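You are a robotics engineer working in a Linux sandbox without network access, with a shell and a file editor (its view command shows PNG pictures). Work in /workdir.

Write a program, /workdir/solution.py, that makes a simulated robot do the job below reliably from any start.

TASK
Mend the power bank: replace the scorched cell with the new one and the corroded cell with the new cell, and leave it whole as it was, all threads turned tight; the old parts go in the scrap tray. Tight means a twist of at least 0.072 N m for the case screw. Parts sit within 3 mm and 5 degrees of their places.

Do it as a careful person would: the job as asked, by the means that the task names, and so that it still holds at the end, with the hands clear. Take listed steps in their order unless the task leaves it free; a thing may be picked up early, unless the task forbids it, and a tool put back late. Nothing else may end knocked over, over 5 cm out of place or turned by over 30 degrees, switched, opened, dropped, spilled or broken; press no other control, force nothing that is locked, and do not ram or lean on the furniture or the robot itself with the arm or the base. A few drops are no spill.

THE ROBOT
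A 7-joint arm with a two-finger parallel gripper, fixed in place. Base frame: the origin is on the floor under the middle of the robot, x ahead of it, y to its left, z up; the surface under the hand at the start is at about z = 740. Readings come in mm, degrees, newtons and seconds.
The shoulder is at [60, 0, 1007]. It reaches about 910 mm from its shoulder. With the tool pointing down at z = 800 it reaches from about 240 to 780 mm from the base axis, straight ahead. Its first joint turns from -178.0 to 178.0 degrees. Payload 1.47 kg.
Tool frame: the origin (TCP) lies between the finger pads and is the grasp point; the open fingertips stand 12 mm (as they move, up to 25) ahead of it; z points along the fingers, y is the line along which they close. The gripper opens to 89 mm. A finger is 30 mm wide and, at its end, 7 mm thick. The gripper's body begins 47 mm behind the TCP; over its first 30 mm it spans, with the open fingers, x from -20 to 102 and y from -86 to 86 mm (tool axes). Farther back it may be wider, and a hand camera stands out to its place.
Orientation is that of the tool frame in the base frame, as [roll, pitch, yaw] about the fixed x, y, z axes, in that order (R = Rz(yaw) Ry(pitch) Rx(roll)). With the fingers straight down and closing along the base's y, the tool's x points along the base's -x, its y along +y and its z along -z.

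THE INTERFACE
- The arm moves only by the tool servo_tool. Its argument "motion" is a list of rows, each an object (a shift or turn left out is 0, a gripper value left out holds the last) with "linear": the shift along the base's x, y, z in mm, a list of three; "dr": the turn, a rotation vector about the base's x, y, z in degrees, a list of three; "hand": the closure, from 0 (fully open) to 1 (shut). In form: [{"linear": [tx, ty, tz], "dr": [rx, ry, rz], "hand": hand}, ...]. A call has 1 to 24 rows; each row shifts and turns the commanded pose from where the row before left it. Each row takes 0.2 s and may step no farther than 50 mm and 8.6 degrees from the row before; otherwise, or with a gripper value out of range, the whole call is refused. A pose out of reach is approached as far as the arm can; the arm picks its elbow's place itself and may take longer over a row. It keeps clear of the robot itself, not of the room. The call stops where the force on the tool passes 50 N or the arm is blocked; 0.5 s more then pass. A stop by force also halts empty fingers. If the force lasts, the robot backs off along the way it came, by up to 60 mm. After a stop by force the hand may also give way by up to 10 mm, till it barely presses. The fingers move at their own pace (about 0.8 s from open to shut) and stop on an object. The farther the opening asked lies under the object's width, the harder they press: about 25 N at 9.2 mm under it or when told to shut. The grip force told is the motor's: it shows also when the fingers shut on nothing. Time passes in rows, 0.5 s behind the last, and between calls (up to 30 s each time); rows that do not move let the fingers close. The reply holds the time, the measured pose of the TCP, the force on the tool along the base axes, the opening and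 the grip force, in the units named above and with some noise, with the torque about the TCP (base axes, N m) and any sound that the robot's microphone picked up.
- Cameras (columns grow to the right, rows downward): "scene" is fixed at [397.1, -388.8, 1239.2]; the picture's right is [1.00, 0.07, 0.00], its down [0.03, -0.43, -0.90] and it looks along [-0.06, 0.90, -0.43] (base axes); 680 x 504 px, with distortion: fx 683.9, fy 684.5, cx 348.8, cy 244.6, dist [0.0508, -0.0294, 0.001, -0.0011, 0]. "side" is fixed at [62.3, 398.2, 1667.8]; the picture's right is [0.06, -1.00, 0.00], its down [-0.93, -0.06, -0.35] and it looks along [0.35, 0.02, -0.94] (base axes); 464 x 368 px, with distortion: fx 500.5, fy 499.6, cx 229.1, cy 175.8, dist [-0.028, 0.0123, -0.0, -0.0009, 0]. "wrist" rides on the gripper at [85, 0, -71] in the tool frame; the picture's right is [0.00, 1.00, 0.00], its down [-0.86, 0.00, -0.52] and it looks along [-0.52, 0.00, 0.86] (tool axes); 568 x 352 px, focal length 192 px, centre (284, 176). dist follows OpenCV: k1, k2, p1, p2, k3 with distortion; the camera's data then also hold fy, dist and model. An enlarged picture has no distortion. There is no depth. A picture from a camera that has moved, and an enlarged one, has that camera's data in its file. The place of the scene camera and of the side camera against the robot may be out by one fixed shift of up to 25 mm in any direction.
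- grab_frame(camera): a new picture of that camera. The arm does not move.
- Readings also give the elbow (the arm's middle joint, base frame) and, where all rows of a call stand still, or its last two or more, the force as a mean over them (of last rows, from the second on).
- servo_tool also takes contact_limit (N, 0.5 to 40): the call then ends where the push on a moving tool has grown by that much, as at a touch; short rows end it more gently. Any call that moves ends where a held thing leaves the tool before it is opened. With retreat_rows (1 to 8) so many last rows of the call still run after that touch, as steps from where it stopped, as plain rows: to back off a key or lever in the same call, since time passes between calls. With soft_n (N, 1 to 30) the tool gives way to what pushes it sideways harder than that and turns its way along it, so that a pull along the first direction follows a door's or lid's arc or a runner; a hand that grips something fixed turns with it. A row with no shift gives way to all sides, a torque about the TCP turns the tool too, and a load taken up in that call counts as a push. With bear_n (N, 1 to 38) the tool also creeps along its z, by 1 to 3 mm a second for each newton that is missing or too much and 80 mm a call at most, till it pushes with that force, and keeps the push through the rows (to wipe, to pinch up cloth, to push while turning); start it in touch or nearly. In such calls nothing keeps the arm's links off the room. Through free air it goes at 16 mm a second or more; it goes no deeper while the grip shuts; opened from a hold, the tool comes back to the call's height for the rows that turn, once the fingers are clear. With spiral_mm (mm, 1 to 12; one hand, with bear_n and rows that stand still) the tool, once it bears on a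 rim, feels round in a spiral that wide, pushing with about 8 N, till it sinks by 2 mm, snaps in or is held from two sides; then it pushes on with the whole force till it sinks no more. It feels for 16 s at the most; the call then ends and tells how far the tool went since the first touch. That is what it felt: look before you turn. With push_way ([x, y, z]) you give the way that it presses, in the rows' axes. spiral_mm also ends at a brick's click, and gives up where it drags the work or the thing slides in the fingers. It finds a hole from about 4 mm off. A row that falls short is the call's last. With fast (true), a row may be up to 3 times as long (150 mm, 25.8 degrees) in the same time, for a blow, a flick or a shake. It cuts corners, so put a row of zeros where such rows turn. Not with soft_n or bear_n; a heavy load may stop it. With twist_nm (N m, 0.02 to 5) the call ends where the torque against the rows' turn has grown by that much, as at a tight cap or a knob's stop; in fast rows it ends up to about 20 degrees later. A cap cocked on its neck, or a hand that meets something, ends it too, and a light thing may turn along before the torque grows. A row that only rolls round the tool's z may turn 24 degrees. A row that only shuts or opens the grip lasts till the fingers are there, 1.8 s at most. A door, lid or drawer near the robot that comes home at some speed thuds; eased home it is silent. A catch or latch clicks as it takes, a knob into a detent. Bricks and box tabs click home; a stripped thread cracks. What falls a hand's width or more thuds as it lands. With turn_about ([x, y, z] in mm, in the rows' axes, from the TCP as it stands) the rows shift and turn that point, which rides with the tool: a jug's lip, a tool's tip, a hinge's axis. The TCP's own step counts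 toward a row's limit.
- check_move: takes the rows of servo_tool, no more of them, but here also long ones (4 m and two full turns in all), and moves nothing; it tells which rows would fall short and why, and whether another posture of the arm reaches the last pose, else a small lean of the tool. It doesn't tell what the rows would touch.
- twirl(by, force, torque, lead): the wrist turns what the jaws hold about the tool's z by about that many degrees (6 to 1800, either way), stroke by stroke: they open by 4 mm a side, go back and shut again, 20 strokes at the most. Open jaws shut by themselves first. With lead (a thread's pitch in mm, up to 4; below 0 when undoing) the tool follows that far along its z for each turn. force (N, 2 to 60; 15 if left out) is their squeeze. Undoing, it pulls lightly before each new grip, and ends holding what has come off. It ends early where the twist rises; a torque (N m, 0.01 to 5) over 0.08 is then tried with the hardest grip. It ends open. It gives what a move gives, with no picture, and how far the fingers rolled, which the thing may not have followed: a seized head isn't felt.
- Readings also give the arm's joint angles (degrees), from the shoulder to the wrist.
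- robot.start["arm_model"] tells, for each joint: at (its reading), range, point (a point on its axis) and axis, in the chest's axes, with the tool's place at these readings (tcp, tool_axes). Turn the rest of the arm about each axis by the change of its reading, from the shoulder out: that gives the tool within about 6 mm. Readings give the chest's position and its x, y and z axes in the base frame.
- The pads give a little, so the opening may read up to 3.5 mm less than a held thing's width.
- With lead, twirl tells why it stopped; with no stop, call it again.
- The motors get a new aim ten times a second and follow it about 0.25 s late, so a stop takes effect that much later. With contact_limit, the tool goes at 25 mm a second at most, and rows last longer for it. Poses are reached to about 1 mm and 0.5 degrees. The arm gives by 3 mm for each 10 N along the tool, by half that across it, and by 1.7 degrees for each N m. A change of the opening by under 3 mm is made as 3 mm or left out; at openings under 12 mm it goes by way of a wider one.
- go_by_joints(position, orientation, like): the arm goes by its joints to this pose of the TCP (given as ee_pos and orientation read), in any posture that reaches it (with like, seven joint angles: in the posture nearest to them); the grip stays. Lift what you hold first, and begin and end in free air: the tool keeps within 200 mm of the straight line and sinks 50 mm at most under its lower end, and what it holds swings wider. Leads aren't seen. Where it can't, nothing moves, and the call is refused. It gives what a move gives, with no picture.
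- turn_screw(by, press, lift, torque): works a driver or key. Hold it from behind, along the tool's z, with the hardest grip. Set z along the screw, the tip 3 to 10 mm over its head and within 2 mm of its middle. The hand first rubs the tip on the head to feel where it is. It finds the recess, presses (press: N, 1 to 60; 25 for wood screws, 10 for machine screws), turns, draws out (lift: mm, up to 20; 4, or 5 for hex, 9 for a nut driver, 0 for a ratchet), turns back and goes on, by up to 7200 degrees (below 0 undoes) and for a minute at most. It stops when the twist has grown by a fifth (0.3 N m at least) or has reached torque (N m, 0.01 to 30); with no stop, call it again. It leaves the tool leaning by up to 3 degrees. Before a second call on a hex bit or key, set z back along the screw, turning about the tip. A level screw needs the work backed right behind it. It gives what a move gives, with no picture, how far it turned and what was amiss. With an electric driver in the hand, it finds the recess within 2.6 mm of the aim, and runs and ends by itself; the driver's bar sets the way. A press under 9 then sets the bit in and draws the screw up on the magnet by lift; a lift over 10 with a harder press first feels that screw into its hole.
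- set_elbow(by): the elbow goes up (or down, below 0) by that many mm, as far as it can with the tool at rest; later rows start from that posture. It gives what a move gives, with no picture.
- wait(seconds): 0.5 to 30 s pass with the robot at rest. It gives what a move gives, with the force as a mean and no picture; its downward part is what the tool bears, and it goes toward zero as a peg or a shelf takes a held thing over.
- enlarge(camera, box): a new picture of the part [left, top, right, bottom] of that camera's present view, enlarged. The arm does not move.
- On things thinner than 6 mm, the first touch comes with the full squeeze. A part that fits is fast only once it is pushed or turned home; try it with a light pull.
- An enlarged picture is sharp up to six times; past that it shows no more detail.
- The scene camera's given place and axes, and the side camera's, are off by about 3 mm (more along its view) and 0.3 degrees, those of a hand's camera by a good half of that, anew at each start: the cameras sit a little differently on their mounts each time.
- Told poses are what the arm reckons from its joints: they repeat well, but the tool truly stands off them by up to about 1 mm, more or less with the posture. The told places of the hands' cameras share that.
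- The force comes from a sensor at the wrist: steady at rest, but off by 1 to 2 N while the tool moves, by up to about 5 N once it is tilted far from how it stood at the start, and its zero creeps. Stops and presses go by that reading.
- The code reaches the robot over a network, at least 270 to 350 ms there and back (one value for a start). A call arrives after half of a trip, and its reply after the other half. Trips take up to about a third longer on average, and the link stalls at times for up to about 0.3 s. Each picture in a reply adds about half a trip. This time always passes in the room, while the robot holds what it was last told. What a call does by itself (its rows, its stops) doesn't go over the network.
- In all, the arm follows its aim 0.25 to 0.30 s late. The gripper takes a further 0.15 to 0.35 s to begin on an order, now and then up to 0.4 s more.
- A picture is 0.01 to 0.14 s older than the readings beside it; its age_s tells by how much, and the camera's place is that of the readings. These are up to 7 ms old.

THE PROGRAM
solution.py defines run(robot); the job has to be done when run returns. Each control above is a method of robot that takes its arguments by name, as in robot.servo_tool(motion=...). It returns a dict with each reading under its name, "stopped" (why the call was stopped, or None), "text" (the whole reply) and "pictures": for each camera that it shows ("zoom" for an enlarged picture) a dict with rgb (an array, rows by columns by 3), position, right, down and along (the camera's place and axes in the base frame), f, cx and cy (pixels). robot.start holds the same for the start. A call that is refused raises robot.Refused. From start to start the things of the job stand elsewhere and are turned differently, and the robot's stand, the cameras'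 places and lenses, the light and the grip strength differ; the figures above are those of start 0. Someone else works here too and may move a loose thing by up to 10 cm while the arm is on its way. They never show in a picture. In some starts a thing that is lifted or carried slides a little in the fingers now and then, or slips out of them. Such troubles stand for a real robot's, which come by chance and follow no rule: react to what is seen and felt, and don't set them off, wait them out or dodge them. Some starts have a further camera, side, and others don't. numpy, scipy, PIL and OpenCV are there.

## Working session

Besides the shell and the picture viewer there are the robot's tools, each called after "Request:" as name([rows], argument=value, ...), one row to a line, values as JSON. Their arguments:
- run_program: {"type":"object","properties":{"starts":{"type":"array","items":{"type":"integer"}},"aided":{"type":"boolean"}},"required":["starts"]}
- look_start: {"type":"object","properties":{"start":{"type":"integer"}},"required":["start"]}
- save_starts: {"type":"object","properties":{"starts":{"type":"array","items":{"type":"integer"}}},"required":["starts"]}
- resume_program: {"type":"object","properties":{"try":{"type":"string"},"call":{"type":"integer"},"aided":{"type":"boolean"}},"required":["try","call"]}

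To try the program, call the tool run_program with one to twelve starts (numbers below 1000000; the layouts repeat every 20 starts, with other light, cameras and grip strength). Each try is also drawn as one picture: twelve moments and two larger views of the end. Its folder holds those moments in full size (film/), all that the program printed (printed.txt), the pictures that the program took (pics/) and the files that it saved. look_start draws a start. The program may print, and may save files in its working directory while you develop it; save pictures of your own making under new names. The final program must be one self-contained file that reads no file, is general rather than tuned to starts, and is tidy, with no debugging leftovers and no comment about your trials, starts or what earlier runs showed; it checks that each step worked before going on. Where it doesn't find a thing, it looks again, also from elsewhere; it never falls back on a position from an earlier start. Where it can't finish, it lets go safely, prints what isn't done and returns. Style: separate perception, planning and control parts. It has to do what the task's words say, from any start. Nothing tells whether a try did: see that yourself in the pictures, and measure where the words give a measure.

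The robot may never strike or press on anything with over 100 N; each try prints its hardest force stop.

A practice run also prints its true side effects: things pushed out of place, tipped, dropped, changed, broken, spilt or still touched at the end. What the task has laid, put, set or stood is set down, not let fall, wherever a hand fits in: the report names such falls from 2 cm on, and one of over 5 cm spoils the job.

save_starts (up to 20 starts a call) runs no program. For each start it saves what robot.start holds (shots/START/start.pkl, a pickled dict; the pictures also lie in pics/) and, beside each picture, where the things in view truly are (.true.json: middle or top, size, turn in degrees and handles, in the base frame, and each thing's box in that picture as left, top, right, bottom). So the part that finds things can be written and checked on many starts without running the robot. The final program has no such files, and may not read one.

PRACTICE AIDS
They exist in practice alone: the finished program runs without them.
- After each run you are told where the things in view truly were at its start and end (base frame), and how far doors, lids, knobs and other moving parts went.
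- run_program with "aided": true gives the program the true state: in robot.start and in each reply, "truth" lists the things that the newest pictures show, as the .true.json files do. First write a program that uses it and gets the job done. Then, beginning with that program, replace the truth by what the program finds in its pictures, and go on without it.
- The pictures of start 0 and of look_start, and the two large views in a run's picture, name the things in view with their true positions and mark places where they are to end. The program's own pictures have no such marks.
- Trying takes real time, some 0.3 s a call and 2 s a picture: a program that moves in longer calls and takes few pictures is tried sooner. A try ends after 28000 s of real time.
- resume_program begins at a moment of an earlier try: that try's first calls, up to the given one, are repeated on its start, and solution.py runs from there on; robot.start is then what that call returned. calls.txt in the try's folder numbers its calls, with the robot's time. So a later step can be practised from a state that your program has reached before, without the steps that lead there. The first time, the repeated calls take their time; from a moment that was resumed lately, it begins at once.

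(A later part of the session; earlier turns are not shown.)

```bash
cd /workdir && cat src/f_skills.py
```

```text
# ======================================================================================================================
# Control: looking for things
# ======================================================================================================================

def over(frame, x, y, z, yaw=90):
    """The upright tool at a place given in a frame."""
    return frame * Pose.down((x, y, z), yaw)


class Scout:
    """Takes the hand camera to where it sees things, and notes them on the bench."""

    def __init__(self, arm):
        self.arm, self.eyes = arm, Eyes(arm)
        self.bench = Bench(self.locate())

    def locate(self):
        """Finds the fixture: from the fixed cameras first, then from above."""
        def places():
            yield from (pose.p for pose in fixture_candidates(self.eyes.far() + [self.eyes.wide()]))
            yield from (SHOULDER + turn([0, 0, a]) @ (480, 0, 0) for a in (30, -10, 70, -50))

        for near in places():
            near = within(near, 600)
            self.arm.go(camera_over(near, bearing(near - SHOULDER), LOOKOUT), WIDEST, LOOKOUT - 25)
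            view = self.eyes.wide()
            frame = find_fixture(view, near)
            if frame:
                self.eyes.white = table_white(view, frame)
                return frame
        raise Trouble('the power bank is not to be found')

    def overviews(self):
        """Pictures of the whole bench, each from another place."""
        for x, y in ((0, -20), (-160, 70), (160, 70), (-160, -100), (160, -100)):
            self.arm.go(over(self.bench.fixture, x, y, LOOKOUT - TABLE), WIDEST)
            yield self.eyes.wide()

    def survey(self):
        bench = self.bench
        for view in self.overviews():
            bench.table = bench.table or bare_table(view, bench.fixture)
            bench.holder = bench.holder or spot_holder(view, bench.fixture)
            bench.tray = bench.tray or find_tray(view, bench.fixture, 420)
            if bench.holder and bench.tray:
                return
        raise Trouble('the new cells or the scrap tray are not to be found')

    def calibrate(self):
        """Calibrates the hand camera on the closed bank and feels the height of the cover."""
        arm, bench, views = self.arm, self.bench, []
        for yaw in (90, 180, 0):
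            arm.go(over(bench.case, 0, 0, 170, yaw))
            views.append(self.eyes.close(np.vstack([Box.upright(bench.case, FIXTURE_HALF, FIXTURE_TOP, 20).skin(),
                                                    Box.upright(bench.case, COVER_HALF, COVER_TOP, 90).skin()]), 6))
        cameras = [view.camera for view in views]
        _, fixture, case, _ = calibrate(views, cameras, bench.fixture, 3.0)
        top = COVER_TOP + finger_tip(15)
        arm.go(over(case, 0, 0, top + 10), 15)
        touched = arm.feel(20)
        fixture = fixture.at_height(arm.tool.p[2] - top)
        arm.rise(10)
        self.eyes.mount, bench.fixture, bench.case, share = calibrate(views, cameras, fixture, LEVEL)
        if not touched or share < 0.5:
            raise Trouble('the power bank does not look as it should')
        bench.holder, bench.tray = (pose.at_height(bench.fixture.p[2]) for pose in (bench.holder, bench.tray))

    def look_at_holder(self):
        bench = self.bench
        for x, y in ((0, -90), (0, -60), (-30, -45), (30, -75)):
            near = bench.holder
            self.arm.go(over(near, x, y, 190))
            holder = find_holder(self.eyes.close(Box.upright(near, (80, 90), HOLDER_TOP).skin()), near)
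            bench.holder = holder or near
            if holder and length(holder.p - near.p) < 5:
                return
        raise Trouble('the block with the new cells is not to be found')

    def look_at_case(self):
        bench = self.bench
        for x, y in ((0, -60), (-20, -40), (20, -75)):
            self.arm.go(over(bench.case, x, y, 150))
            case = find_case(self.eyes.close(Box.upright(bench.case, CASE_HALF, STANDOFF_TOP, POST_TOP).skin()),
                             bench.case)
            if case:
                bench.case = case
                return
        raise Trouble('the open case does not look as it should')

    def look_at_cells(self, wanted):
        """The kinds of the cells in the sockets, from the first side from which they seem as wanted(kinds)."""
        case = self.bench.case
        for x, yaw in ((0, 90), (0, -90), (25, 90)):
            self.arm.go(over(case, x, 0, 150, yaw))
            kinds = cell_kinds(self.eyes.close(Box.upright(case, (55, 10), POST_TOP, DECK).skin()), self.bench)
            if wanted(kinds):
                return kinds
        raise Trouble(f'the cells in the case seem to be {kinds}')

    def look_at_cover(self, cover):
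        """Measures the cover on the case, and the case by it."""
        for x, y in ((0, -50), (20, -30)):
            self.arm.go(over(cover.pose, x, y, 120))
            if self.sight(cover):
                self.bench.case = Pose.level(cover.pose.p, cover.pose.yaw).at_height(self.bench.fixture.p[2])
                return
        raise Trouble('the cover does not sit on the case')

    def glance_at_tray(self, cells):
        """Looks for the tray from where the hand is; cells in it go along. Returns whether it was seen."""
        bench = self.bench
        tray = find_tray(self.eyes.wide(), bench.tray, 130)
        if tray and length(tray.p - bench.tray.p) > 6:
            for cell in filter(bench.in_tray, cells):
                cell.pose = tray * bench.tray.inv() * cell.pose
            bench.tray = tray
        return tray is not None

    def look_at_tray(self, cells):
        for x, y in ((0, -70), (80, -100), (-80, -100)):
            self.arm.go(over(Pose(self.bench.tray.p, self.bench.fixture.R), x, y, 240))
            if self.glance_at_tray(cells):
                return
        raise Trouble('the scrap tray is not to be found')

    def look_at_driver(self, driver):
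        """Measures how the screwdriver leans in its hole. Returns whether it stands there."""
        holder = self.bench.holder
        hole, yaw = holder((*DRIVER_HOLE, (HOLDER_FLOOR + HOLDER_TOP) / 2)), holder.yaw + 90
        cap = holder((*DRIVER_HOLE, HOLDER_FLOOR + CAP))
        for _ in range(2):
            self.arm.go(camera_over(cap, yaw, TABLE + 150), HANDLE_WIDTH + 20)
            found = find_cap(self.eyes.close(cap, 40), cap, yaw)
            if not found or length((found.p - hole)[:2]) > 12:
                return False
            cap = found.p
        lean = np.degrees(np.cross(UP, unit(cap - hole)))
        driver.pose = Pose(hole - (HOLDER_TOP - HOLDER_FLOOR) / 2 * UP, found.R).swung(lean, hole)
        return True

    def sight(self, part):
        """Measures a part anew from where the hand is. Returns whether it is about where it was thought to be."""
        pose = find_resting([self.eyes.close(part.skin(part.pose), 10)], part, part.pose, self.bench.boxes(part))
        part.pose = pose or part.pose
        return pose is not None

    def in_hand(self, part, held):
        """A held part's pose in the tool's frame, which was held when last known, or None."""
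        pose = self.arm.tool * held
        view = self.eyes.close(np.vstack([part.skin(pose), part.skin(pose.raised(-15))]))
        return find_held(view, part, held, self.bench.boxes(part))

    def circle(self, point, picture):
        """Takes a picture from each of four sides of a point."""
        views, top = [], max(part.skin(part.pose)[:, 2].max() for part in self.bench.parts)
        for pose in circle_round(point, Terrain(self.bench)):
            with suppress(Setback):
                self.arm.go(pose, WIDEST, max(CLEAR, top + 10))
            views.append(picture())
        return views

    def suspects(self, part):
        """Poses at which a lost part may be: round where it was last, back in its hole, then all over the bench."""
        for k, near in enumerate([part.middle, *self.bench.fixture([(0, -60, 0), (-230, 0, 0), (230, -30, 0)])]):
            spots = spot_part(self.circle(near, self.eyes.wide), part, near, self.bench, 180, 3.0)
            yield from (pose for score, pose in spots[:2] if score > 0.58)
            if k == 0:
                yield part.rested
            yield from (pose for score, pose in spots[:2] if 0.4 < score <= 0.58)

    def hunt(self, part):
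        """Finds a part that is not where it was."""
        for suspect in self.suspects(part):
            near = suspect((0, 0, part.height / 2))
            views = self.circle(near, lambda: self.eyes.close(part.skin(suspect), 25))
            pose = (suspect is part.rested and find_resting(views, part, suspect, self.bench.boxes(part))
                    or find_fallen(views, part, near, self.bench))
            if pose:
                part.pose, part.lost = pose, False
                return
        raise Trouble(f'the {part.name} is not to be found')


# ======================================================================================================================
# Control: moving parts
# ======================================================================================================================

class Carrier:
    """Picks parts up and puts them down. held is the part's pose in the tool's frame."""

    def __init__(self, scout):
        self.scout, self.arm, self.bench = scout, scout.arm, scout.bench
        self.hold = self.held = None
        self.failed = []

    def persist(self, part, step):
        """Does a step with a part, and after a setback finds the part again and starts the step anew."""
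        for _ in range(8):
            try:
                if part.lost:
                    self.scout.hunt(part)
                return step()
            except Setback as setback:
                print(f'The {part.name}: {setback}.')
                self.let_go(part)
                part.lost = True
        raise Trouble(f'the {part.name} could not be handled')

    def over_part(self, part, tool):
        """The tool raised, if need be, till the hand clears the part."""
        return tool.raised(max(0, part.skin(part.pose)[:, 2].max() + 15 - tool(hand_points(0))[:, 2].min()))

    def pick(self, part, places, choice):
        """Takes the part in a hold of this choice that suits one of the places, and returns that place.

        Where there is none, it first sets the part down in a handier way.
        """
        for _ in range(4):
            terrain = Terrain(self.bench, part)
            plan = choose_hold(part, choice, places, terrain, self.failed)
            if plan:
                return self.take(part, *plan)
            plan = next(filter(None, (choose_hold(part, any_holds(part), stops, terrain, self.failed)
                                      for stops in stopovers(self.bench, part, terrain))), None)
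            if not plan:
                break
            self.set_down(part, self.take(part, *plan))
            self.scout.hunt(part)
        self.failed.clear()
        raise Setback('there is no way to grip it')

    def take(self, part, hold, pose, place):
        """Grips the part and lifts it a little. Returns the place."""
        arm, self.hold, part.pose, part.rested = self.arm, hold, pose, pose
        self.failed.append(pose * hold.tool)
        arm.go(self.over_part(part, (pose * hold.tool).nudged((0, 0, -APPROACH))), hold.opening)
        if pose.stands(0.5) and not isinstance(part, Driver) and not self.scout.sight(part):
            self.failed.pop()
            raise Setback('it is not where it was')
        grip, empty = part.pose * hold.tool, arm.force[2]
        start = grip.nudged((0, 0, -APPROACH))
        arm.move(start.at_height(arm.aim.p[2]))
        arm.move(start, grip.nudged((0, 0, -3)), step=5, contact_limit=4)
        arm.move(grip)
        arm.grasp(hold.width)
        self.failed.pop()
        self.held = hold.tool.inv().shifted(arm.tool.inv()(grip.p) * [1, 0, 1])
        arm.rise(7, 3)
        if isinstance(part, Cover) and empty - arm.force[2] > 2.0:
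            arm.feel(10)
            self.release(part, part.pose)
            raise Stuck('the cover does not come off')
        return place

    def carry(self, part, place, margin=12.0):
        """Takes the held part low over the bench to a little above the place."""
        arm = self.arm
        points = np.vstack([part.skin(self.held, 4), hand_points(arm.gap)])
        arm.travel(low_route(Terrain(self.bench, part), points, arm.aim, place * self.held.inv(), arm.wrist, margin))

    def check_grip(self, part):
        """Looks whether the part has slid in the fingers."""
        seen = self.scout.in_hand(part, self.held)
        if seen is None:
            self.arm.rest()
            raise Setback('it has moved too far in the fingers')
        if np.abs(part.skin(seen) - part.skin(self.held)).max() > 2:
            self.held = seen

    def lower(self, part, place, slack, check):
        """Lowers the part till it bears. Where that is too early, it checks the grip and feels round for the way in."""
        arm = self.arm
        for width in (0, 4, 4, 7):
            self.carry(part, place)
            goal = place * self.held.inv()
            arm.move(goal.at_height(arm.aim.p[2]))
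            if not arm.feel(arm.aim.p[2] - goal.p[2] + 8, 1.2):
                raise Setback('nothing bears it')
            if width and arm.tool.p[2] - goal.p[2] > slack:
                arm.spiral(width)
            if arm.tool.p[2] - goal.p[2] <= slack:
                return
            arm.rise(5)
            check(part)
        raise Setback('it does not go into its place')

    def release(self, part, place):
        self.arm.open(self.hold.opening)
        part.pose, part.rested, self.held = place, place, None
        self.arm.move(drawn_in(self.over_part(part, self.arm.aim)), step=8)

    def put(self, part, place, slack=2.5):
        self.lower(part, place, slack, self.check_grip)
        self.release(part, place)
        if not self.scout.sight(part):
            raise Setback('it did not stay where it was put')

    def set_down(self, part, place):
        """Puts the held part on the table."""
        self.carry(part, place.raised(15))
        self.check_grip(part)
        self.lower(part, place, 5, self.check_grip)
        self.release(part, place)

    def let_go(self, part):
        """Frees the hand. What it still holds is set down first; the screwdriver at a slant, so that it lies down."""
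        arm = self.arm
        with suppress(Setback):
            for place in table_places(self.bench, part, (60, 30), count=1) if arm.holding else ():
                slanted = Pose.down(place.p, place.yaw).nudged((0, 0, 0), (0, 55, 0))
                pose = (slanted if isinstance(part, Driver) else arm.tool) * self.held
                self.carry(part, pose.shifted(place.p - 100 * UP - pose((0, 0, part.height / 2))))
        with suppress(Setback):
            if arm.holding:
                arm.feel(arm.tool.p[2] - TABLE, 1.2)
        if self.held:
            part.pose, self.held = arm.tool * self.held, None
        if self.hold:
            arm.open(max(arm.gap, self.hold.opening))
        arm.rise(max(10, CLEAR + 25 - arm.tool.p[2]))

    def park(self, part):
        """Sets the cover or the board aside on the table."""
        def step():
            self.set_down(part, self.pick(part, table_places(self.bench, part, part.half, 150), holds(part)))
            if not self.scout.sight(part):
                raise Setback('it did not stay where it was put')

        self.persist(part, step)

    def scrap(self, cell, others):
        """Puts a cell in the tray."""
        def step():
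            if self.bench.in_tray(cell):
                return
            self.scout.look_at_tray(others)
            place = self.pick(cell, tray_places(self.bench, cell), any_holds(cell))
            for _ in range(3):
                tray = self.bench.tray
                self.carry(cell, place.raised(TRAY_TOP + 6))
                if not self.scout.glance_at_tray(others):
                    raise Setback('the tray is gone')
                if self.bench.tray is tray:
                    break
                place = Pose((self.bench.tray * tray.inv())(place.p), place.R)
            self.put(cell, place, 20)

        self.persist(cell, step)

    def mount(self, part, x, z):
        """Puts a part in its place in the case, given in the case's frame. The grip is checked in front of it."""
        def step():
            self.scout.look_at_case()
            place = self.pick(part, [self.bench.case.nudged((x, 0, z))], holds(part))
            self.carry(part, place.shifted(self.bench.case.R @ (0, -58, 50 - z)))
            self.check_grip(part)
            self.put(part, place)

        self.persist(part, step)


# ======================================================================================================================
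# Control: the screws
# ======================================================================================================================

class Screws:
    """Turns the two screws of the cover: with the fingers while they run freely, with the screwdriver where not."""

    STROKE, TIGHT = 240.0, 0.2

    def __init__(self, carrier, cover, driver):
        self.carrier, self.scout, self.arm, self.bench = carrier, carrier.scout, carrier.arm, carrier.bench
        self.cover, self.driver = cover, driver

    def above(self, x, z):
        """The tool over a screw with its wrist in the middle of its range and its fingertips z over the cover."""
        goal = over(self.bench.case, x, 0, COVER_TOP + z)
        return goal.nudged((0, 0, 0), (0, 0, -wrist_after(self.arm.wrist, self.arm.aim, goal)))

    def height(self, x):
        """How far a screw stands out of its seat, by touch."""
        seated = self.above(x, HEAD_HEIGHT + finger_tip(0))
        self.arm.go(seated.raised(THREAD + 7), 0, COVER_TOP + TABLE + 12)
        self.arm.feel(THREAD + 9)
        height = self.arm.tool.p[2] - seated.p[2]
        self.arm.rise(10)
        return height

    def twiddle(self, x, way, height, strokes):
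        """Turns a screw that stands out by height with the fingers: way 1 undoes it, -1 does it up."""
        arm, lead = self.arm, way * PITCH * self.STROKE / 360
        levels = np.clip(height - 1.8 + lead * np.arange(strokes), 0.4, 3.0)
        goal = self.above(x, finger_tip(HEAD_WIDTH))
        arm.go(goal.raised(16), 16, COVER_TOP + TABLE + 12)
        arm.move(goal.raised(levels[0] + 2), step=4, contact_limit=4)
        arm.move(goal.raised(levels[0]))
        arm.settle(goal.raised(levels[0]))
        for k, level in enumerate(levels):
            arm.roll(-way * self.STROKE / (1 if k else 2), goal.p[2] + level - arm.aim.p[2])
            before = arm.force
            arm.shut(HEAD_WIDTH)
            arm.roll(way * self.STROKE, 0.6 * lead)
            push = (arm.force - before) * [1, 1, 0]
            arm.open(15)
            if length(push) > 1.5:
                arm.move(arm.aim.shifted(min(0.15, 0.7 / length(push)) * push))
        arm.rise(16, 5)

    def by_hand(self, x, way, height):
        """Turns a screw till it is free or seated. Returns how far it still has to go."""
        end = THREAD if way > 0 else 0.0
        for _ in range(3):
            before, strokes = height, abs(end - height) / PITCH * 360 / self.STROKE
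            try:
                self.twiddle(x, way, height, max(1, int(strokes + 1.8 if way > 0 else strokes)))
            except Setback as setback:
                print(f'A screw: {setback}.')
                self.arm.open(16)
                self.arm.rise(20, 5)
                self.scout.look_at_cover(self.cover)
                before = -way * THREAD + end
            height = self.height(x)
            if way * (end - height) < 0.7 or way * (height - before) < 0.7:
                break
        return way * (end - height)

    def undo(self):
        for x in SCREWS:
            left = self.by_hand(x, 1, 0.0)
            if left > 1.5:
                self.with_driver([x], -1)
                left = self.by_hand(x, 1, THREAD - left)
            if left > 1.5:
                raise Trouble('a screw does not come undone')

    def do_up(self):
        self.scout.look_at_cover(self.cover)
        for x in SCREWS:
            self.by_hand(x, -1, THREAD)
        self.with_driver(SCREWS, 1)

    def upright(self, x, z):
        """The screwdriver's pose with its tip z over the cover, and the hand camera looking along the cover."""
        return self.bench.case.nudged((x, 0, COVER_TOP + z), (0, 0, 180))

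    def measure_tip(self, driver):
        """Finds the held screwdriver's tip: how far out by a touch on the cover, and where across in a picture."""
        arm, carrier, pads = self.arm, self.carrier, np.array([0, 0, 12.0])
        for x in (0, -8, 8):
            carrier.carry(driver, self.upright(x, 10), 28)
            if not arm.feel(45, 1.0):
                raise Setback('its tip is not to be felt')
            reach = (arm.tool.inv() * self.bench.case)((x, 0, COVER_TOP))[2]
            arm.rise(3)
            tip = find_tip(self.scout.eyes.close(arm.tool((0, 0, reach)), 18), reach)
            if tip is not None:
                lean = np.degrees(np.cross(carrier.held.R[:, 2], unit(pads - tip)))
                carrier.held = Pose(tip, turn(lean) @ carrier.held.R)
                return
        raise Setback('its tip is not to be seen')

    def drive(self, x, way):
        """Tightens a screw (way 1) or breaks it loose (way -1) with the held screwdriver."""
        arm, carrier = self.arm, self.carrier
        for k in range(6):
            if k:
                self.measure_tip(self.driver)
            start = self.upright(x, HEAD_HEIGHT + 7)
            carrier.carry(self.driver, start)
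            goal = start * carrier.held.inv()
            arm.move(goal, step=5)
            arm.settle(goal, 0.4)
            arm.call('turn_screw', by=720 if way > 0 else -150, press=10, lift=4, torque=self.TIGHT * (1.5 - way / 2))
            arm.forget_aim()
            tip = self.upright(x, HEAD_HEIGHT - RECESS).inv()((arm.tool * carrier.held).p)
            tight = 'twist' in arm.stopped and tip[2] < 1.6 and length(tip[:2]) < 4
            arm.rise(15, 3)
            if tight or way < 0:
                return
        raise Trouble('a screw does not get tight')

    def with_driver(self, screws, way):
        """Fetches the screwdriver, drives the screws and puts it back."""
        carrier, driver, left = self.carrier, self.driver, list(screws)
        hole = self.bench.holder.nudged((*DRIVER_HOLE, HOLDER_FLOOR), (0, 0, 100))

        def put_back(place, check):
            carrier.lower(driver, place, 5, check)
            carrier.release(driver, place)
            if not self.scout.look_at_driver(driver):
                raise Setback('it did not stay in its hole')

        def step():
            if length(driver.pose.p - hole.p) > 15:
                place = carrier.pick(driver, [hole], any_holds(driver))
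                carrier.carry(driver, place.raised(HOLDER_TOP + 10))
                carrier.check_grip(driver)
                put_back(place, carrier.check_grip)
            if not left:
                return
            self.scout.look_at_cover(self.cover)
            if not self.scout.look_at_driver(driver):
                raise Setback('it is not in its hole')
            carrier.pick(driver, [self.upright(0, 10)], holds(driver))
            home = Pose.level(hole.p, driver.pose.yaw)
            self.measure_tip(driver)
            while left:
                self.drive(left[0], way)
                left.pop(0)
            self.measure_tip(driver)
            put_back(home, self.measure_tip)

        carrier.persist(driver, step)
```

```bash
cd /workdir && cat src/g_job.py
```

```text
# ======================================================================================================================
# The job
# ======================================================================================================================

class Job:
    def __init__(self, robot):
        self.arm = Arm(robot)
        self.steps = [('finding the things', self.prepare),
                      ('opening the case', self.open_case),
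                      ('replacing the scorched cell', lambda: self.replace('scorched')),
                      ('replacing the corroded cell', lambda: self.replace('corroded')),
                      ('closing the case', self.close_case),
                      ('tightening the screws', lambda: self.screws.do_up()),
                      ('the last check', self.check)]
        self.scout = self.bench = self.carrier = self.screws = self.cover = self.board = None
        self.kinds, self.cells, self.spares, self.scrapped = [], [], [], []

    def prepare(self):
        self.scout = scout = Scout(self.arm)
        self.bench = bench = scout.bench
        self.carrier = Carrier(scout)
        scout.survey()
        scout.calibrate()
        scout.look_at_holder()
        self.cover = bench.add(Cover('cover', bench.case.raised(DECK)))
        self.board = bench.add(Board('board', bench.case.raised(POST_TOP)))
        self.cells = [bench.add(Cell('cell', bench.socket(x))) for x in SOCKETS]
        self.spares = [bench.add(Cell('new cell', bench.holder.nudged((*hole, HOLDER_FLOOR)))) for hole in CELL_HOLES]
        driver = bench.add(Driver('screwdriver', bench.holder.nudged((*DRIVER_HOLE, HOLDER_FLOOR), (0, 0, 90))))
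        self.screws = Screws(self.carrier, self.cover, driver)

    def open_case(self):
        self.screws.undo()
        try:
            self.carrier.park(self.cover)
        except Stuck:
            self.scout.look_at_cover(self.cover)
            for x in SCREWS:
                self.screws.by_hand(x, 1, THREAD - 2)
            self.carrier.park(self.cover)
        self.carrier.park(self.board)
        self.scout.look_at_case()
        self.kinds = self.scout.look_at_cells(lambda kinds: kinds.count('scorched') == kinds.count('corroded') == 1)

    def replace(self, kind):
        k = self.kinds.index(kind)
        old, new = self.cells[k], self.spares.pop(0)
        old.name, old.colour, old.pose = f'{kind} cell', 'dull', self.bench.socket(SOCKETS[k])
        try:
            self.carrier.scrap(old, self.scrapped)
        except Trouble as trouble:
            print(f'Not done: putting the {old.name} in the tray, as {trouble}.')
            self.scout.look_at_cells(lambda kinds: kinds[k] is None)
        self.scrapped.append(old)
        self.carrier.mount(new, SOCKETS[k], SOCKET_FLOOR)

    def close_case(self):
        self.scout.look_at_cells(lambda kinds: all(kind == 'good' for kind in kinds))
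        self.carrier.mount(self.board, 0, POST_TOP)
        self.carrier.mount(self.cover, 0, DECK)

    def check(self):
        self.scout.look_at_cover(self.cover)

    def withdraw(self):
        """Takes the hand clear of everything."""
        arm = self.arm
        with suppress(Setback):
            if arm.holding:
                arm.feel(arm.tool.p[2] - TABLE, 1.2)
        with suppress(Setback):
            arm.open(min(WIDEST, arm.gap + 12))
            arm.rise(max(10, TABLE + 230 - arm.tool.p[2]), 12)

    def mend(self):
        try:
            while self.steps:
                self.steps[0][1]()
                self.steps.pop(0)
        except (Trouble, Setback, self.arm.robot.Refused) as trouble:
            print(f'Stopped: {trouble}. Not done: {", ".join(name for name, _ in self.steps)}.')
        self.withdraw()


def run(robot):
    Job(robot).mend()
```

```bash
cd /workdir && cat dev/lg.sh; cat dev/drops.py; cat dev/x9.py; cat dev/xs.py; dev/lg.sh 038_start70 440 556 200 | grep -v "circle<\|pic v" | head -150
```

```text
#!/bin/bash
# lg.sh RUN FROM TO [width]: log lines between two call numbers, shortened
awk -v a=$2 -v b=$3 '{ if (match($0,/#[0-9]+/)) n=substr($0,RSTART+1,RLENGTH-1)+0; if (n>=a && n<=b) print }' /workdir/runs/$1/log.txt | sed -E 's/: the force on the tool changed.*//; s/STOP stopped in row/STOP/; s/\{.mean force.: (\[[^]]*\])\}/M\1/; s/ T \[[^,]*, [^,]*, ([^]]*)\]/ Tz \1/; s/ +/ /g; s/\[ /[/g; s/ \]/]/g; s/ f [0-9]+ \[568 352\]//; s/view<//; s/ q7 -?[0-9]+//' | cut -c1-${4:-170}
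import sys,re,glob,os
# summary of each injected drop / setback
for d in sorted(glob.glob('/workdir/runs/'+sys.argv[1]+'*')):
    L=open(d+'/log.txt').read().split('\n'); print('==',os.path.basename(d)); last=None; pic=''
    for l in L:
        m=re.search(r'pic (v\d+)',l)
        if m: pic=m[1]
        s=None
        if l.startswith('DROP'): s=l
        elif l.startswith('!!!') and 'injected' not in l: s=l[:90]
        elif l.startswith('  > fallen'): s=re.sub(r'\[[\d., ]*\]$','',l)[:120]; 
        if s:
            s=re.sub(r' +',' ',s); key=s[:14]
            if 'no way' in s: 
                if last=='noway': continue
                last='noway'
            elif 'fallen' in s and last=='noway': continue
            else: last=None
            print('  ',pic,s)
_carry0 = Carrier.carry
_D = {'rng': None, 'done': set(), 'plan': {}}
_KINDS = ('Cell', 'Board', 'Driver')
def _carry(self, part, place, margin=12.0):
    arm = self.arm
    if _D['rng'] is None: _D['rng'] = np.random.default_rng(int(arm.robot.start['pictures']['wrist']['rgb'].sum()))
    rng = _D['rng']
    points = np.vstack([part.skin(self.held, 4), hand_points(arm.gap)])
    poses = low_route(Terrain(self.bench, part), points, arm.aim, place * self.held.inv(), arm.wrist, margin)
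    p = {'Cell': 1.0, 'Board': 0.5, 'Driver': 1.0, 'Cover': 0.5}[type(part).__name__]
    if type(part).__name__ in _KINDS and id(part) not in _D['done'] and len(poses) > 9 and rng.random() < p:
        _D['done'].add(id(part)); k = int(rng.integers(1, len(poses) - 2))
        arm.travel(poses[:k]); arm.holding = None; arm.follow(poses[k:k + 3], arm.gap + 7)
        log('DROP', part.name, k, len(poses), loc(poses[k] * self.held))
        raise Setback('injected drop')
    arm.travel(poses)
Carrier.carry = _carry
def _cook(o):
    if isinstance(o, list): return [_cook(q) for q in o]
    if isinstance(o, tuple) and o and isinstance(o[0], str):
        if o[0] == 'Pose': return Pose(o[1], o[2])
        if o[0] == 'Box': return Box(_cook(o[1]), o[2], o[3])
        c = globals()[o[0]]; x = c.__new__(c); x.__dict__.update({k: _cook(v) for k, v in o[1].items()})
        if o[0] != 'Bench':
            x.__dict__.setdefault('rested', x.pose)
            if x.__dict__.get('colour') in ('brown', 'teal'): x.colour = 'dull'
        return x
    return o
def scene(job, p, zoom=6, cam='scene'):
    robot = job.arm.robot
    pic = robot.grab_frame(camera=cam)['pictures'][cam]; v = _S.get(cam) or View(pic, told_camera(pic)); _S[cam] = v
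    c = v.project(np.array(p)); h = v.size / 2 / zoom; c = np.clip(c, h, v.size - h)
    pic = robot.enlarge(camera=cam, box=[*(c - h).tolist(), *(c + h).tolist()])['pictures']['zoom']; z = View(pic, told_camera(pic))
    cv2.imwrite(z.name + '_scene.jpg', z.raw[:, :, ::-1].astype('uint8'))
def restore(robot, run, name):
    """A Job with the state of that picture; the arm is where the resumed call left it."""
    robot.start = dict(robot.start, **robot._r.wait(seconds=0.5)); job = Job(robot)
    robot.start['pictures'] = {'scene': 0, 'wrist': 0}
    d = _pickle.load(open(f'/workdir/runs/{run}/v{name:03d}.pkl', 'rb'))
    b = job.bench = _S['bench'] = _cook(d['bench']); b.table = _pickle.load(open(f'/workdir/runs/{run}/table.pkl', 'rb'))
    s = job.scout = Scout.__new__(Scout); s.arm, s.eyes, s.bench = job.arm, Eyes(job.arm), b
    s.eyes.errors, s.eyes.mount, s.eyes.white = d['eyes']
    job.carrier = Carrier(s); job.carrier.held = _cook(d['held']); job.kinds = d['kinds']
    job.cover, job.board = b.parts[:2]; job.cells = b.parts[2:7]; job.spares = b.parts[7:9]; job.driver = b.parts[9]
    job.screws = Screws(job.carrier, job.cover, job.driver)
    if job.carrier.held: job.arm.holding = job.arm.gap
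    return job
def _which(robot, table):
    """The entry of table whose key (x, y) is the tool's place."""
    p = np.array(robot._r.wait(seconds=0.5)['ee_pos'])
    return table[min(table, key=lambda k: length(p[:2] - k))]
def go_on(job, stage):
    """Continues the job from within a stage."""
    c, kinds = job.carrier, job.kinds
    def scrap(kind):
        old = job.cells[kinds.index(kind)]; old.colour = 'dull'; c.scrap(old, job.scrapped); job.scrapped.append(old)
    def mount(kind): c.mount(job.spares.pop(0), SOCKETS[kinds.index(kind)], SOCKET_FLOOR)
    steps = [('undo', job.screws.undo), ('parkcover', lambda: c.park(job.cover)), ('parkboard', lambda: c.park(job.board)),
             ('scrap1', lambda: scrap('scorched')), ('mount1', lambda: mount('scorched')),
             ('scrap2', lambda: (setattr(job.cells[kinds.index('corroded')], 'name', 'corroded cell'), scrap('corroded'))), ('mount2', lambda: mount('corroded')),
             ('cells', lambda: job.scout.look_at_cells(lambda kinds: all(kind == 'good' for kind in kinds))),
             ('board', lambda: c.mount(job.board, 0, POST_TOP)), ('cover', lambda: c.mount(job.cover, 0, DECK)),
             ('doup', lambda: [job.screws.by_hand(x, -1, THREAD) for x in SCREWS]), ('drive', lambda: job.screws.with_driver(SCREWS, 1)), ('check', job.check)]
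    names = [n for n, _ in steps]; first, _, last = stage.partition('-'); k = names.index(first)
    if k > 3: job.scrapped.append(job.cells[kinds.index('scorched')])
    if k > 4: job.spares.pop(0)
    if k > 5: job.scrapped.append(job.cells[kinds.index('corroded')])
    job.steps = steps[k:names.index(last or first) + 1]
    job.mend()
 > spots [(0.85, [417.0, -14.0, 26.0])]
 fit find_resting<find_fallen<find_fallen ['v098', 'v099', 'v100', 'v101'] x [-0.1 -0.06 0.01 0. 0. 0.] share 0.97
 > find_resting [417.58 -13.65 0.01] y0.0 t[0. -0.]
 > fallen ('[417.58 -13.65 0.01] y0.0 t[0. -0.]', [700.0, 96.0, 773.0], [0.0, -0.0, 1.0]) [0.84, 0.98]
 > choose_hold [('hold', array([-0., -0., 60.]), 0), '[417.58 -13.65 0.01] y0.0 t[0. -0.]', '[-21.21 -0.48 10.01] y0.3 t[0. 0.]']
#446 1058s go<take<pick [417.53 -14.24 104.1] y179.8 t[-0.2 0.1] F [-0.4 0.5 -0.9] Tz 0.01 g 28.5 0.0 
 fit find_resting<sight<take ['v102'] x [-0.18 -0.1 0. -0. 0. 0.] share 1.00
 > find_resting [417.52 -13.85 0.01] y0.0 t[0. 0.]
#448 1060s take<pick<mount [417.53 -14.24 104.2] y179.8 t[-0.2 0.1] F [-0.4 0.4 -0.5] Tz 0.01 g 28.5 0.1 
#449 1063s take<pick<mount [417.25 -13.67 62.9] y179.8 t[-0.2 0.1] F [-0.5 0.2 -0.7] Tz 0.01 g 28.5 0.0 
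#450 1065s take<pick<mount [417.96 -13.81 60.4] y-180.0 t[0. -0.] F [-0.3 0.3 -0.6] Tz 0.0 g 28.5 0.1 
#451 1066s open<shut<grasp [417.68 -13.67 60.5] y-180.0 t[0. -0.] F [-0.1 0.4 -0.6] Tz 0.0 g 16.0 26.5 
#452 1068s rise<take<pick [417.53 -13.67 66.4] y-180.0 t[0. -0.] F [-0.1 0.3 -0.9] Tz 0.0 g 16.0 26.6 
#453 1074s mount<replace [137.64 -67.55 72.8] y-180.0 t[0. -0.] F [-0.3 0.1 -1.] Tz -0.01 g 16.0 26.7 
#454 1078s mount<replace [-20.65 -58.09 110.5] y-179.5 t[0.3 0.1] F [-0.4 0.2 -0.9] Tz 0.0 g 16.0 26.8 
 > held ('[-21.18 -58.25 49.95] y0.6 t[0.9 0.1]', 'moved 0.6') [0.95, 1.0, 1.0]
#456 1082s lower<put<mount [-21.05 -0.67 112.6] y-180.0 t[0.1 -0.4] F [-0.2 0.2 -0.9] Tz -0.01 g 16.0 27.2 
#457 1083s lower<put<mount [-20.98 -0.74 112.6] y-179.5 t[-0.1 0.1] F [0. 0. -0.9] Tz -0.01 g 16.0 27.6 
#458 1089s feel<lower<put [-21.4 -0.46 83.7] y-179.5 t[-0.1 0.1] F [-0.1 0.2 -1.] Tz 0.0 g 16.0 26.8 
#459 1092s feel<lower<put [-21.12 -0.6 70.4] y-179.5 t[-0.1 0.1] F [-0.1 0.3 0.1] Tz 0.0 g 16.0 26.6 STOP 14
#460 1094s open<release<put [-21.12 -0.6 70.4] y-179.5 t[-0.1 0.1] F [-0.2 0.2 -0.5] Tz 0.0 g 28.1 0.0 
#461 1096s release<put<mount [-20.91 -0.82 114.5] y-179.5 t[-0.1 0.1] F [-0.1 0.1 -0.6] Tz -0.01 g 28.1 0.1 
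 fit find_resting<sight<put ['v104'] x [0.03 -0.17 0. -0. -0. -0.] share 1.00
 > find_resting [-21.07 -0.58 10.01] y0.3 t[-0. -0.]
#463 1098s go<look_at_tray<scrap [-20.98 -0.89 144.4] y-179.5 t[-0.1 0.1] F [-0.2 0.2 -0.9] Tz 0.0 g 28.1 0.0 
#464 1102s go<look_at_tray<scrap [-266. 65.9 240.2] y89.8 t[-0.2 -0.1] F [0. 0.1 -0.6] Tz 0.01 g 28.1 0.0 
 search find_tray<glance_at_tray<look_at_tray v105 [(0.74, '[-277.43 160.78 24.01] y149.8 t[0. 0.]')]
 fit find_tray<glance_at_tray<look_at_tray ['v105'] x [-0.23 0.45 0.01 0. -0. -0.63] share 1.00
 > find_tray [-277.46 160.28 0.03] y-30.8 t[0. 0.]
 > choose_hold [('hold', array([4.5, -0. , 69.1]), 22), '[21.19 -0.28 10.01] y0.3 t[0. 0.]', '[-296.32 170.76 2.01] y-30.0 t[0. 0.]']
#466 1107s go<take<pick [39.13 0.63 118.8] y-179.7 t[22.3 -0.1] F [-0.2 0.1 -0.4] Tz -0.07 g 28.1 0.1 
 fit find_resting<sight<take ['v106'] x [0.55 0.3 0. 0. -0. 0.] share 0.99
 > find_resting [21.37 0.32 10.01] y0.3 t[0. -0.]
#468 1109s take<pick<scrap [39.06 0.56 118.9] y-179.7 t[22.3 0.] F [-0.4 -0.1 -0.4] Tz -0.08 g 28.1 0.0 
#469 1112s take<pick<scrap [27.46 0.03 81.5] y-180.0 t[22.1 0.3] F [-0.3 0.1 -0.6] Tz -0.08 g 28.1 0.1 
#470 1114s take<pick<scrap [25.98 0.67 78.4] y-179.9 t[22. 0.3] F [0.1 0.3 -0.5] Tz -0.06 g 28.1 0.0 
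#471 1115s open<shut<grasp [25.77 0.03 78.4] y-179.8 t[22.2 -0.1] F [0. 0. -0.7] Tz -0.09 g 16.0 27.3 
#472 1117s rise<take<pick [25.77 -0.25 85.8] y-179.8 t[22.2 -0.1] F [-0. -0.1 -1.2] Tz -0.09 g 16.0 26.7 
#473 1123s scrap<replace [-139.13 68.91 110.4] y164.8 t[21.2 -5.7] F [-0.1 0.1 -1.6] Tz -0.07 g 16.0 27.0 
#474 1125s scrap<replace [-226.14 106.37 110.4] y156.0 t[20.2 -8.8] F [-0.1 -0.1 -1.] Tz -0.08 g 16.0 27.1 
#475 1127s scrap<replace [-271.05 124.32 108.3] y152.0 t[19.3 -9.9] F [-0.4 0.1 -0.5] Tz -0.07 g 22.6 0.2 
DROP corroded cell 30 38 [-245.27 113.99 42.01] y-25.1 t[0. -0.]
!!! The corroded cell: injected drop.
#476 1128s open<let_go<scrap [-270.91 124.32 108.2] y152.0 t[19.3 -9.9] F [0. 0. -0.6] Tz -0.05 g 28.1 0.1 
#477 1130s rise<let_go<scrap [-270.63 124.18 145.4] y152.0 t[19.2 -9.9] F [-0.1 0.2 -0.9] Tz -0.05 g 28.1 0.1 
 > spots [(0.76, [-257.0, 116.0, 40.0])]
 > spots [(0.81, [-257.0, 117.0, 43.0])]
 > fallen ('[-257.64 117.98 3.73] y36.8 t[0. -0.]', [314.0, 665.0, 776.0], [0.0, -0.0, 1.0]) [0.97, 0.97]
#497 1183s go<look_at_case<mount [0.41 -60.28 149.9] y90.4 t[-0. 0.2] F [-0.1 0.2 -0.7] Tz 0.0 g 88.9 0.1 
 fit find_case<look_at_case<mount ['v115'] x [-0.14 -0.31 0. 0. -0. -0.13] share 0.57
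 > find_case [-0.14 -0.69 0.01] y0.1 t[0. 0.]
 > choose_hold [('hold', array([-0., -0., 60.]), 0), '[279.87 -28.98 3.99] y90.0 t[0. 0.]', '[21.06 -0.63 10.01] y0.1 t[0. 0.]']
#499 1190s go<take<pick [279.88 -29.24 143.9] y-90.1 t[0.1 -0.] F [-0.4 0.4 -0.5] Tz 0.01 g 28.1 0.0 
#500 1191s go<take<pick [279.95 -29.16 108.4] y-90.0 t[0.1 0.] F [0. 0.4 -0.5] Tz 0.01 g 28.1 0.1 
 fit find_resting<sight<take ['v116'] x [0.87 0.6 0. 0. 0. -0.] share 1.00
 > find_resting [280.06 -27.94 3.99] y90.0 t[0. -0.]
#502 1193s take<pick<mount [280.6 -27.82 108.3] y-90.0 t[0.1 0.] F [0. 0.3 -0.7] Tz 0.01 g 28.1 0.0 
#503 1196s take<pick<mount [280.03 -27.82 66.7] y-90.0 t[0.1 0.] F [-0.4 0.4 -0.4] Tz 0.01 g 28.1 0.1 
#504 1197s take<pick<mount [279.68 -27.89 63.8] y-90.0 t[0.1 0.] F [-0.1 0.4 -0.6] Tz 0.0 g 28.1 0.0 
#505 1199s open<shut<grasp [279.75 -27.96 63.9] y-90.0 t[0.1 0.] F [0.3 0.6 -0.4] Tz 0.01 g 16.0 26.3 
#506 1200s rise<take<pick [280.17 -28.25 71.3] y-90.0 t[0.1 0.] F [-0.2 0.2 -1.] Tz 0.0 g 16.0 27.0 
#507 1206s mount<replace [171.38 -41.21 102.2] y23.1 t[0. -0.] F [-0.1 0.4 -0.8] Tz 0.01 g 16.0 26.8 
#508 1208s mount<replace [148.95 -43.47 101.7] y46.9 t[0. -0.] F [-0.2 0.4 -1.] Tz 0.01 g 16.0 27.1 
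#509 1210s mount<replace [131.2 -45.47 102.] y64.8 t[0.1 -0.] F [-0.3 0.4 -0.6] Tz 0.01 g 22.6 0.0 
DROP new cell 28 52 [142.99 -44.25 42.] y-127.0 t[-0. 0.]
!!! The new cell: injected drop.
#510 1211s open<let_go<mount [131.2 -45.47 102.] y64.7 t[0.1 -0.] F [0.1 0.3 -0.4] Tz 0.0 g 28.1 0.0 
#511 1214s rise<let_go<mount [131.84 -45.26 145.2] y64.7 t[0.1 -0.] F [0. 0.3 -0.6] Tz 0.0 g 28.1 0.0 
 > spots [(0.8, [144.0, -43.0, 27.0])]
 > spots [(0.84, [144.0, -43.0, 27.0])]
 fit find_resting<find_fallen<find_fallen ['v121', 'v122', 'v123', 'v124'] x [-0.03 -0.08 0.01 0. -0. 0.] share 0.99
 > find_resting [144.06 -43.11 0.01] y0.0 t[-0. -0.]
 > fallen ('[144.06 -43.11 0.01] y0.0 t[-0. -0.]', [485.0, 268.0, 773.0], [-0.0, -0.0, 1.0]) [0.99, 0.99]
#530 1264s go<look_at_case<mount [-0.09 -60.63 149.7] y90.0 t[-0. 0.1] F [-0.2 0.2 -0.6] Tz 0.0 g 88.5 0.0 
 fit find_case<look_at_case<mount ['v125'] x [-0.07 -0.1 0. -0. -0. -0.1] share 0.64
 > find_case [-0.21 -0.78 0.01] y0.0 t[0. 0.]
 > choose_hold [('hold', array([-0., -0., 60.]), 0), '[144.06 -43.11 0.01] y0.0 t[-0. -0.]', '[20.99 -0.77 10.01] y0.0 t[0. 0.]']
#532 1269s go<take<pick [143.93 -43.25 104.] y-179.8 t[0.1 0.3] F [0. 0.7 -0.5] Tz 0.01 g 28.5 0.1 
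 fit find_resting<sight<take ['v126'] x [0.08 -0.08 0. 0. 0. -0.] share 1.00
 > find_resting [144.17 -43.11 0.02] y0.0 t[0. -0.]
#534 1271s take<pick<mount [144.08 -43.25 104.3] y-179.8 t[0.1 0.3] F [-0.1 0.4 -0.5] Tz 0.01 g 28.5 0.1 
#535 1274s take<pick<mount [144.08 -42.82 63.3] y-179.9 t[-0. 0.3] F [0. 0.1 -0.5] Tz 0.01 g 28.5 0.1 
#536 1275s take<pick<mount [144.29 -42.75 60.] y-179.9 t[0.2 -0.2] F [-0.1 0.4 -0.5] Tz 0.01 g 28.5 0.1 
#537 1277s open<shut<grasp [144.29 -42.75 60.1] y-179.9 t[0.2 -0.2] F [-0.1 0.6 -0.5] Tz 0.02 g 16.0 26.6 
#538 1278s rise<take<pick [144.29 -43.18 67.1] y-179.9 t[0.2 -0.2] F [-0.1 0.7 -1.] Tz 0.0 g 16.0 26.5 
#539 1282s mount<replace [21.49 -58.79 110.3] y-179.9 t[-0. 0.2] F [-0.1 0.5 -0.9] Tz 0.0 g 16.0 26.9 
 > held ('[21.19 -59.05 50.14] y0.2 t[0.4 0.3]', 'moved 0.4') [0.99, 1.0, 1.0]
#541 1286s lower<put<mount [21.38 -0.94 112.8] y-179.9 t[0.2 -0.2] F [0. 0.3 -1.] Tz 0.0 g 16.0 27.4 
#542 1287s lower<put<mount [21.52 -1.09 112.7] y-179.9 t[0.2 -0.2] F [-0.2 0.4 -1.] Tz 0.0 g 16.0 27.2 
#543 1293s feel<lower<put [21.59 -0.73 83.8] y-179.9 t[0.2 -0.2] F [0. 0.6 -0.7] Tz 0.0 g 16.0 26.8 
#544 1297s feel<lower<put [21.24 -0.38 70.3] y-179.9 t[0.2 -0.2] F [0. 0.3 0.1] Tz 0.0 g 16.0 26.8 STOP 14
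#545 1298s open<release<put [21.24 -0.38 70.2] y-179.9 t[0.2 -0.2] F [0.1 0.5 -0.6] Tz 0.0 g 28.1 0.1 
#546 1300s release<put<mount [21.31 -0.45 114.5] y-180.0 t[-0. 0.1] F [-0.1 0.6 -0.9] Tz 0.01 g 28.1 0.0 
 fit find_resting<sight<put ['v128'] x [0.83 0.18 0. -0. -0. 0.] share 1.00
 > find_resting [21.45 -0.06 10.01] y0.0 t[-0. 0.]
#548 1302s go<look_at_cells<close_case [21.03 -0.59 144.] y-180.0 t[-0. 0.2] F [-0.1 0.8 -0.9] Tz 0.0 g 28.1 0.1 
#549 1306s go<look_at_cells<close_case [-0.47 -1.23 150.1] y90.0 t[0.1 0.1] F [-0.1 0.4 -0.8] Tz 0.0 g 28.1 0.0 
 > cell_kinds ['good', 'good', None, 'good', 'good']
#551 1312s go<look_at_cells<close_case [-0.05 -0.95 150.] y-90.0 t[0. -0.2] F [-0.2 0.6 -0.6] Tz 0.01 g 28.1 0.1 
#552 1314s go<look_at_cells<close_case [-0.12 -0.88 150.1] y-89.9 t[0. -0.2] F [-0.2 0.5 -0.8] Tz 0.01 g 28.1 0.0 
 > cell_kinds ['good', 'good', None, 'good', 'good']
#554 1320s go<look_at_cells<close_case [24.28 -1.02 149.9] y90.0 t[-0. 0.1] F [0. 0.6 -0.7] Tz 0.0 g 28.1 0.0 
#555 1321s go<look_at_cells<close_case [24.7 -0.74 149.9] y89.9 t[0. 0.1] F [-0.1 0.5 -0.6] Tz 0.01 g 28.1 0.0 
 > cell_kinds ['good', 'good', None, 'good', 'good']
!!! Stopped: the cells in the case seem to be ['good', 'good', None, 'good', 'good']. Not done: closing the case, tightening the screws, the last check.
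```

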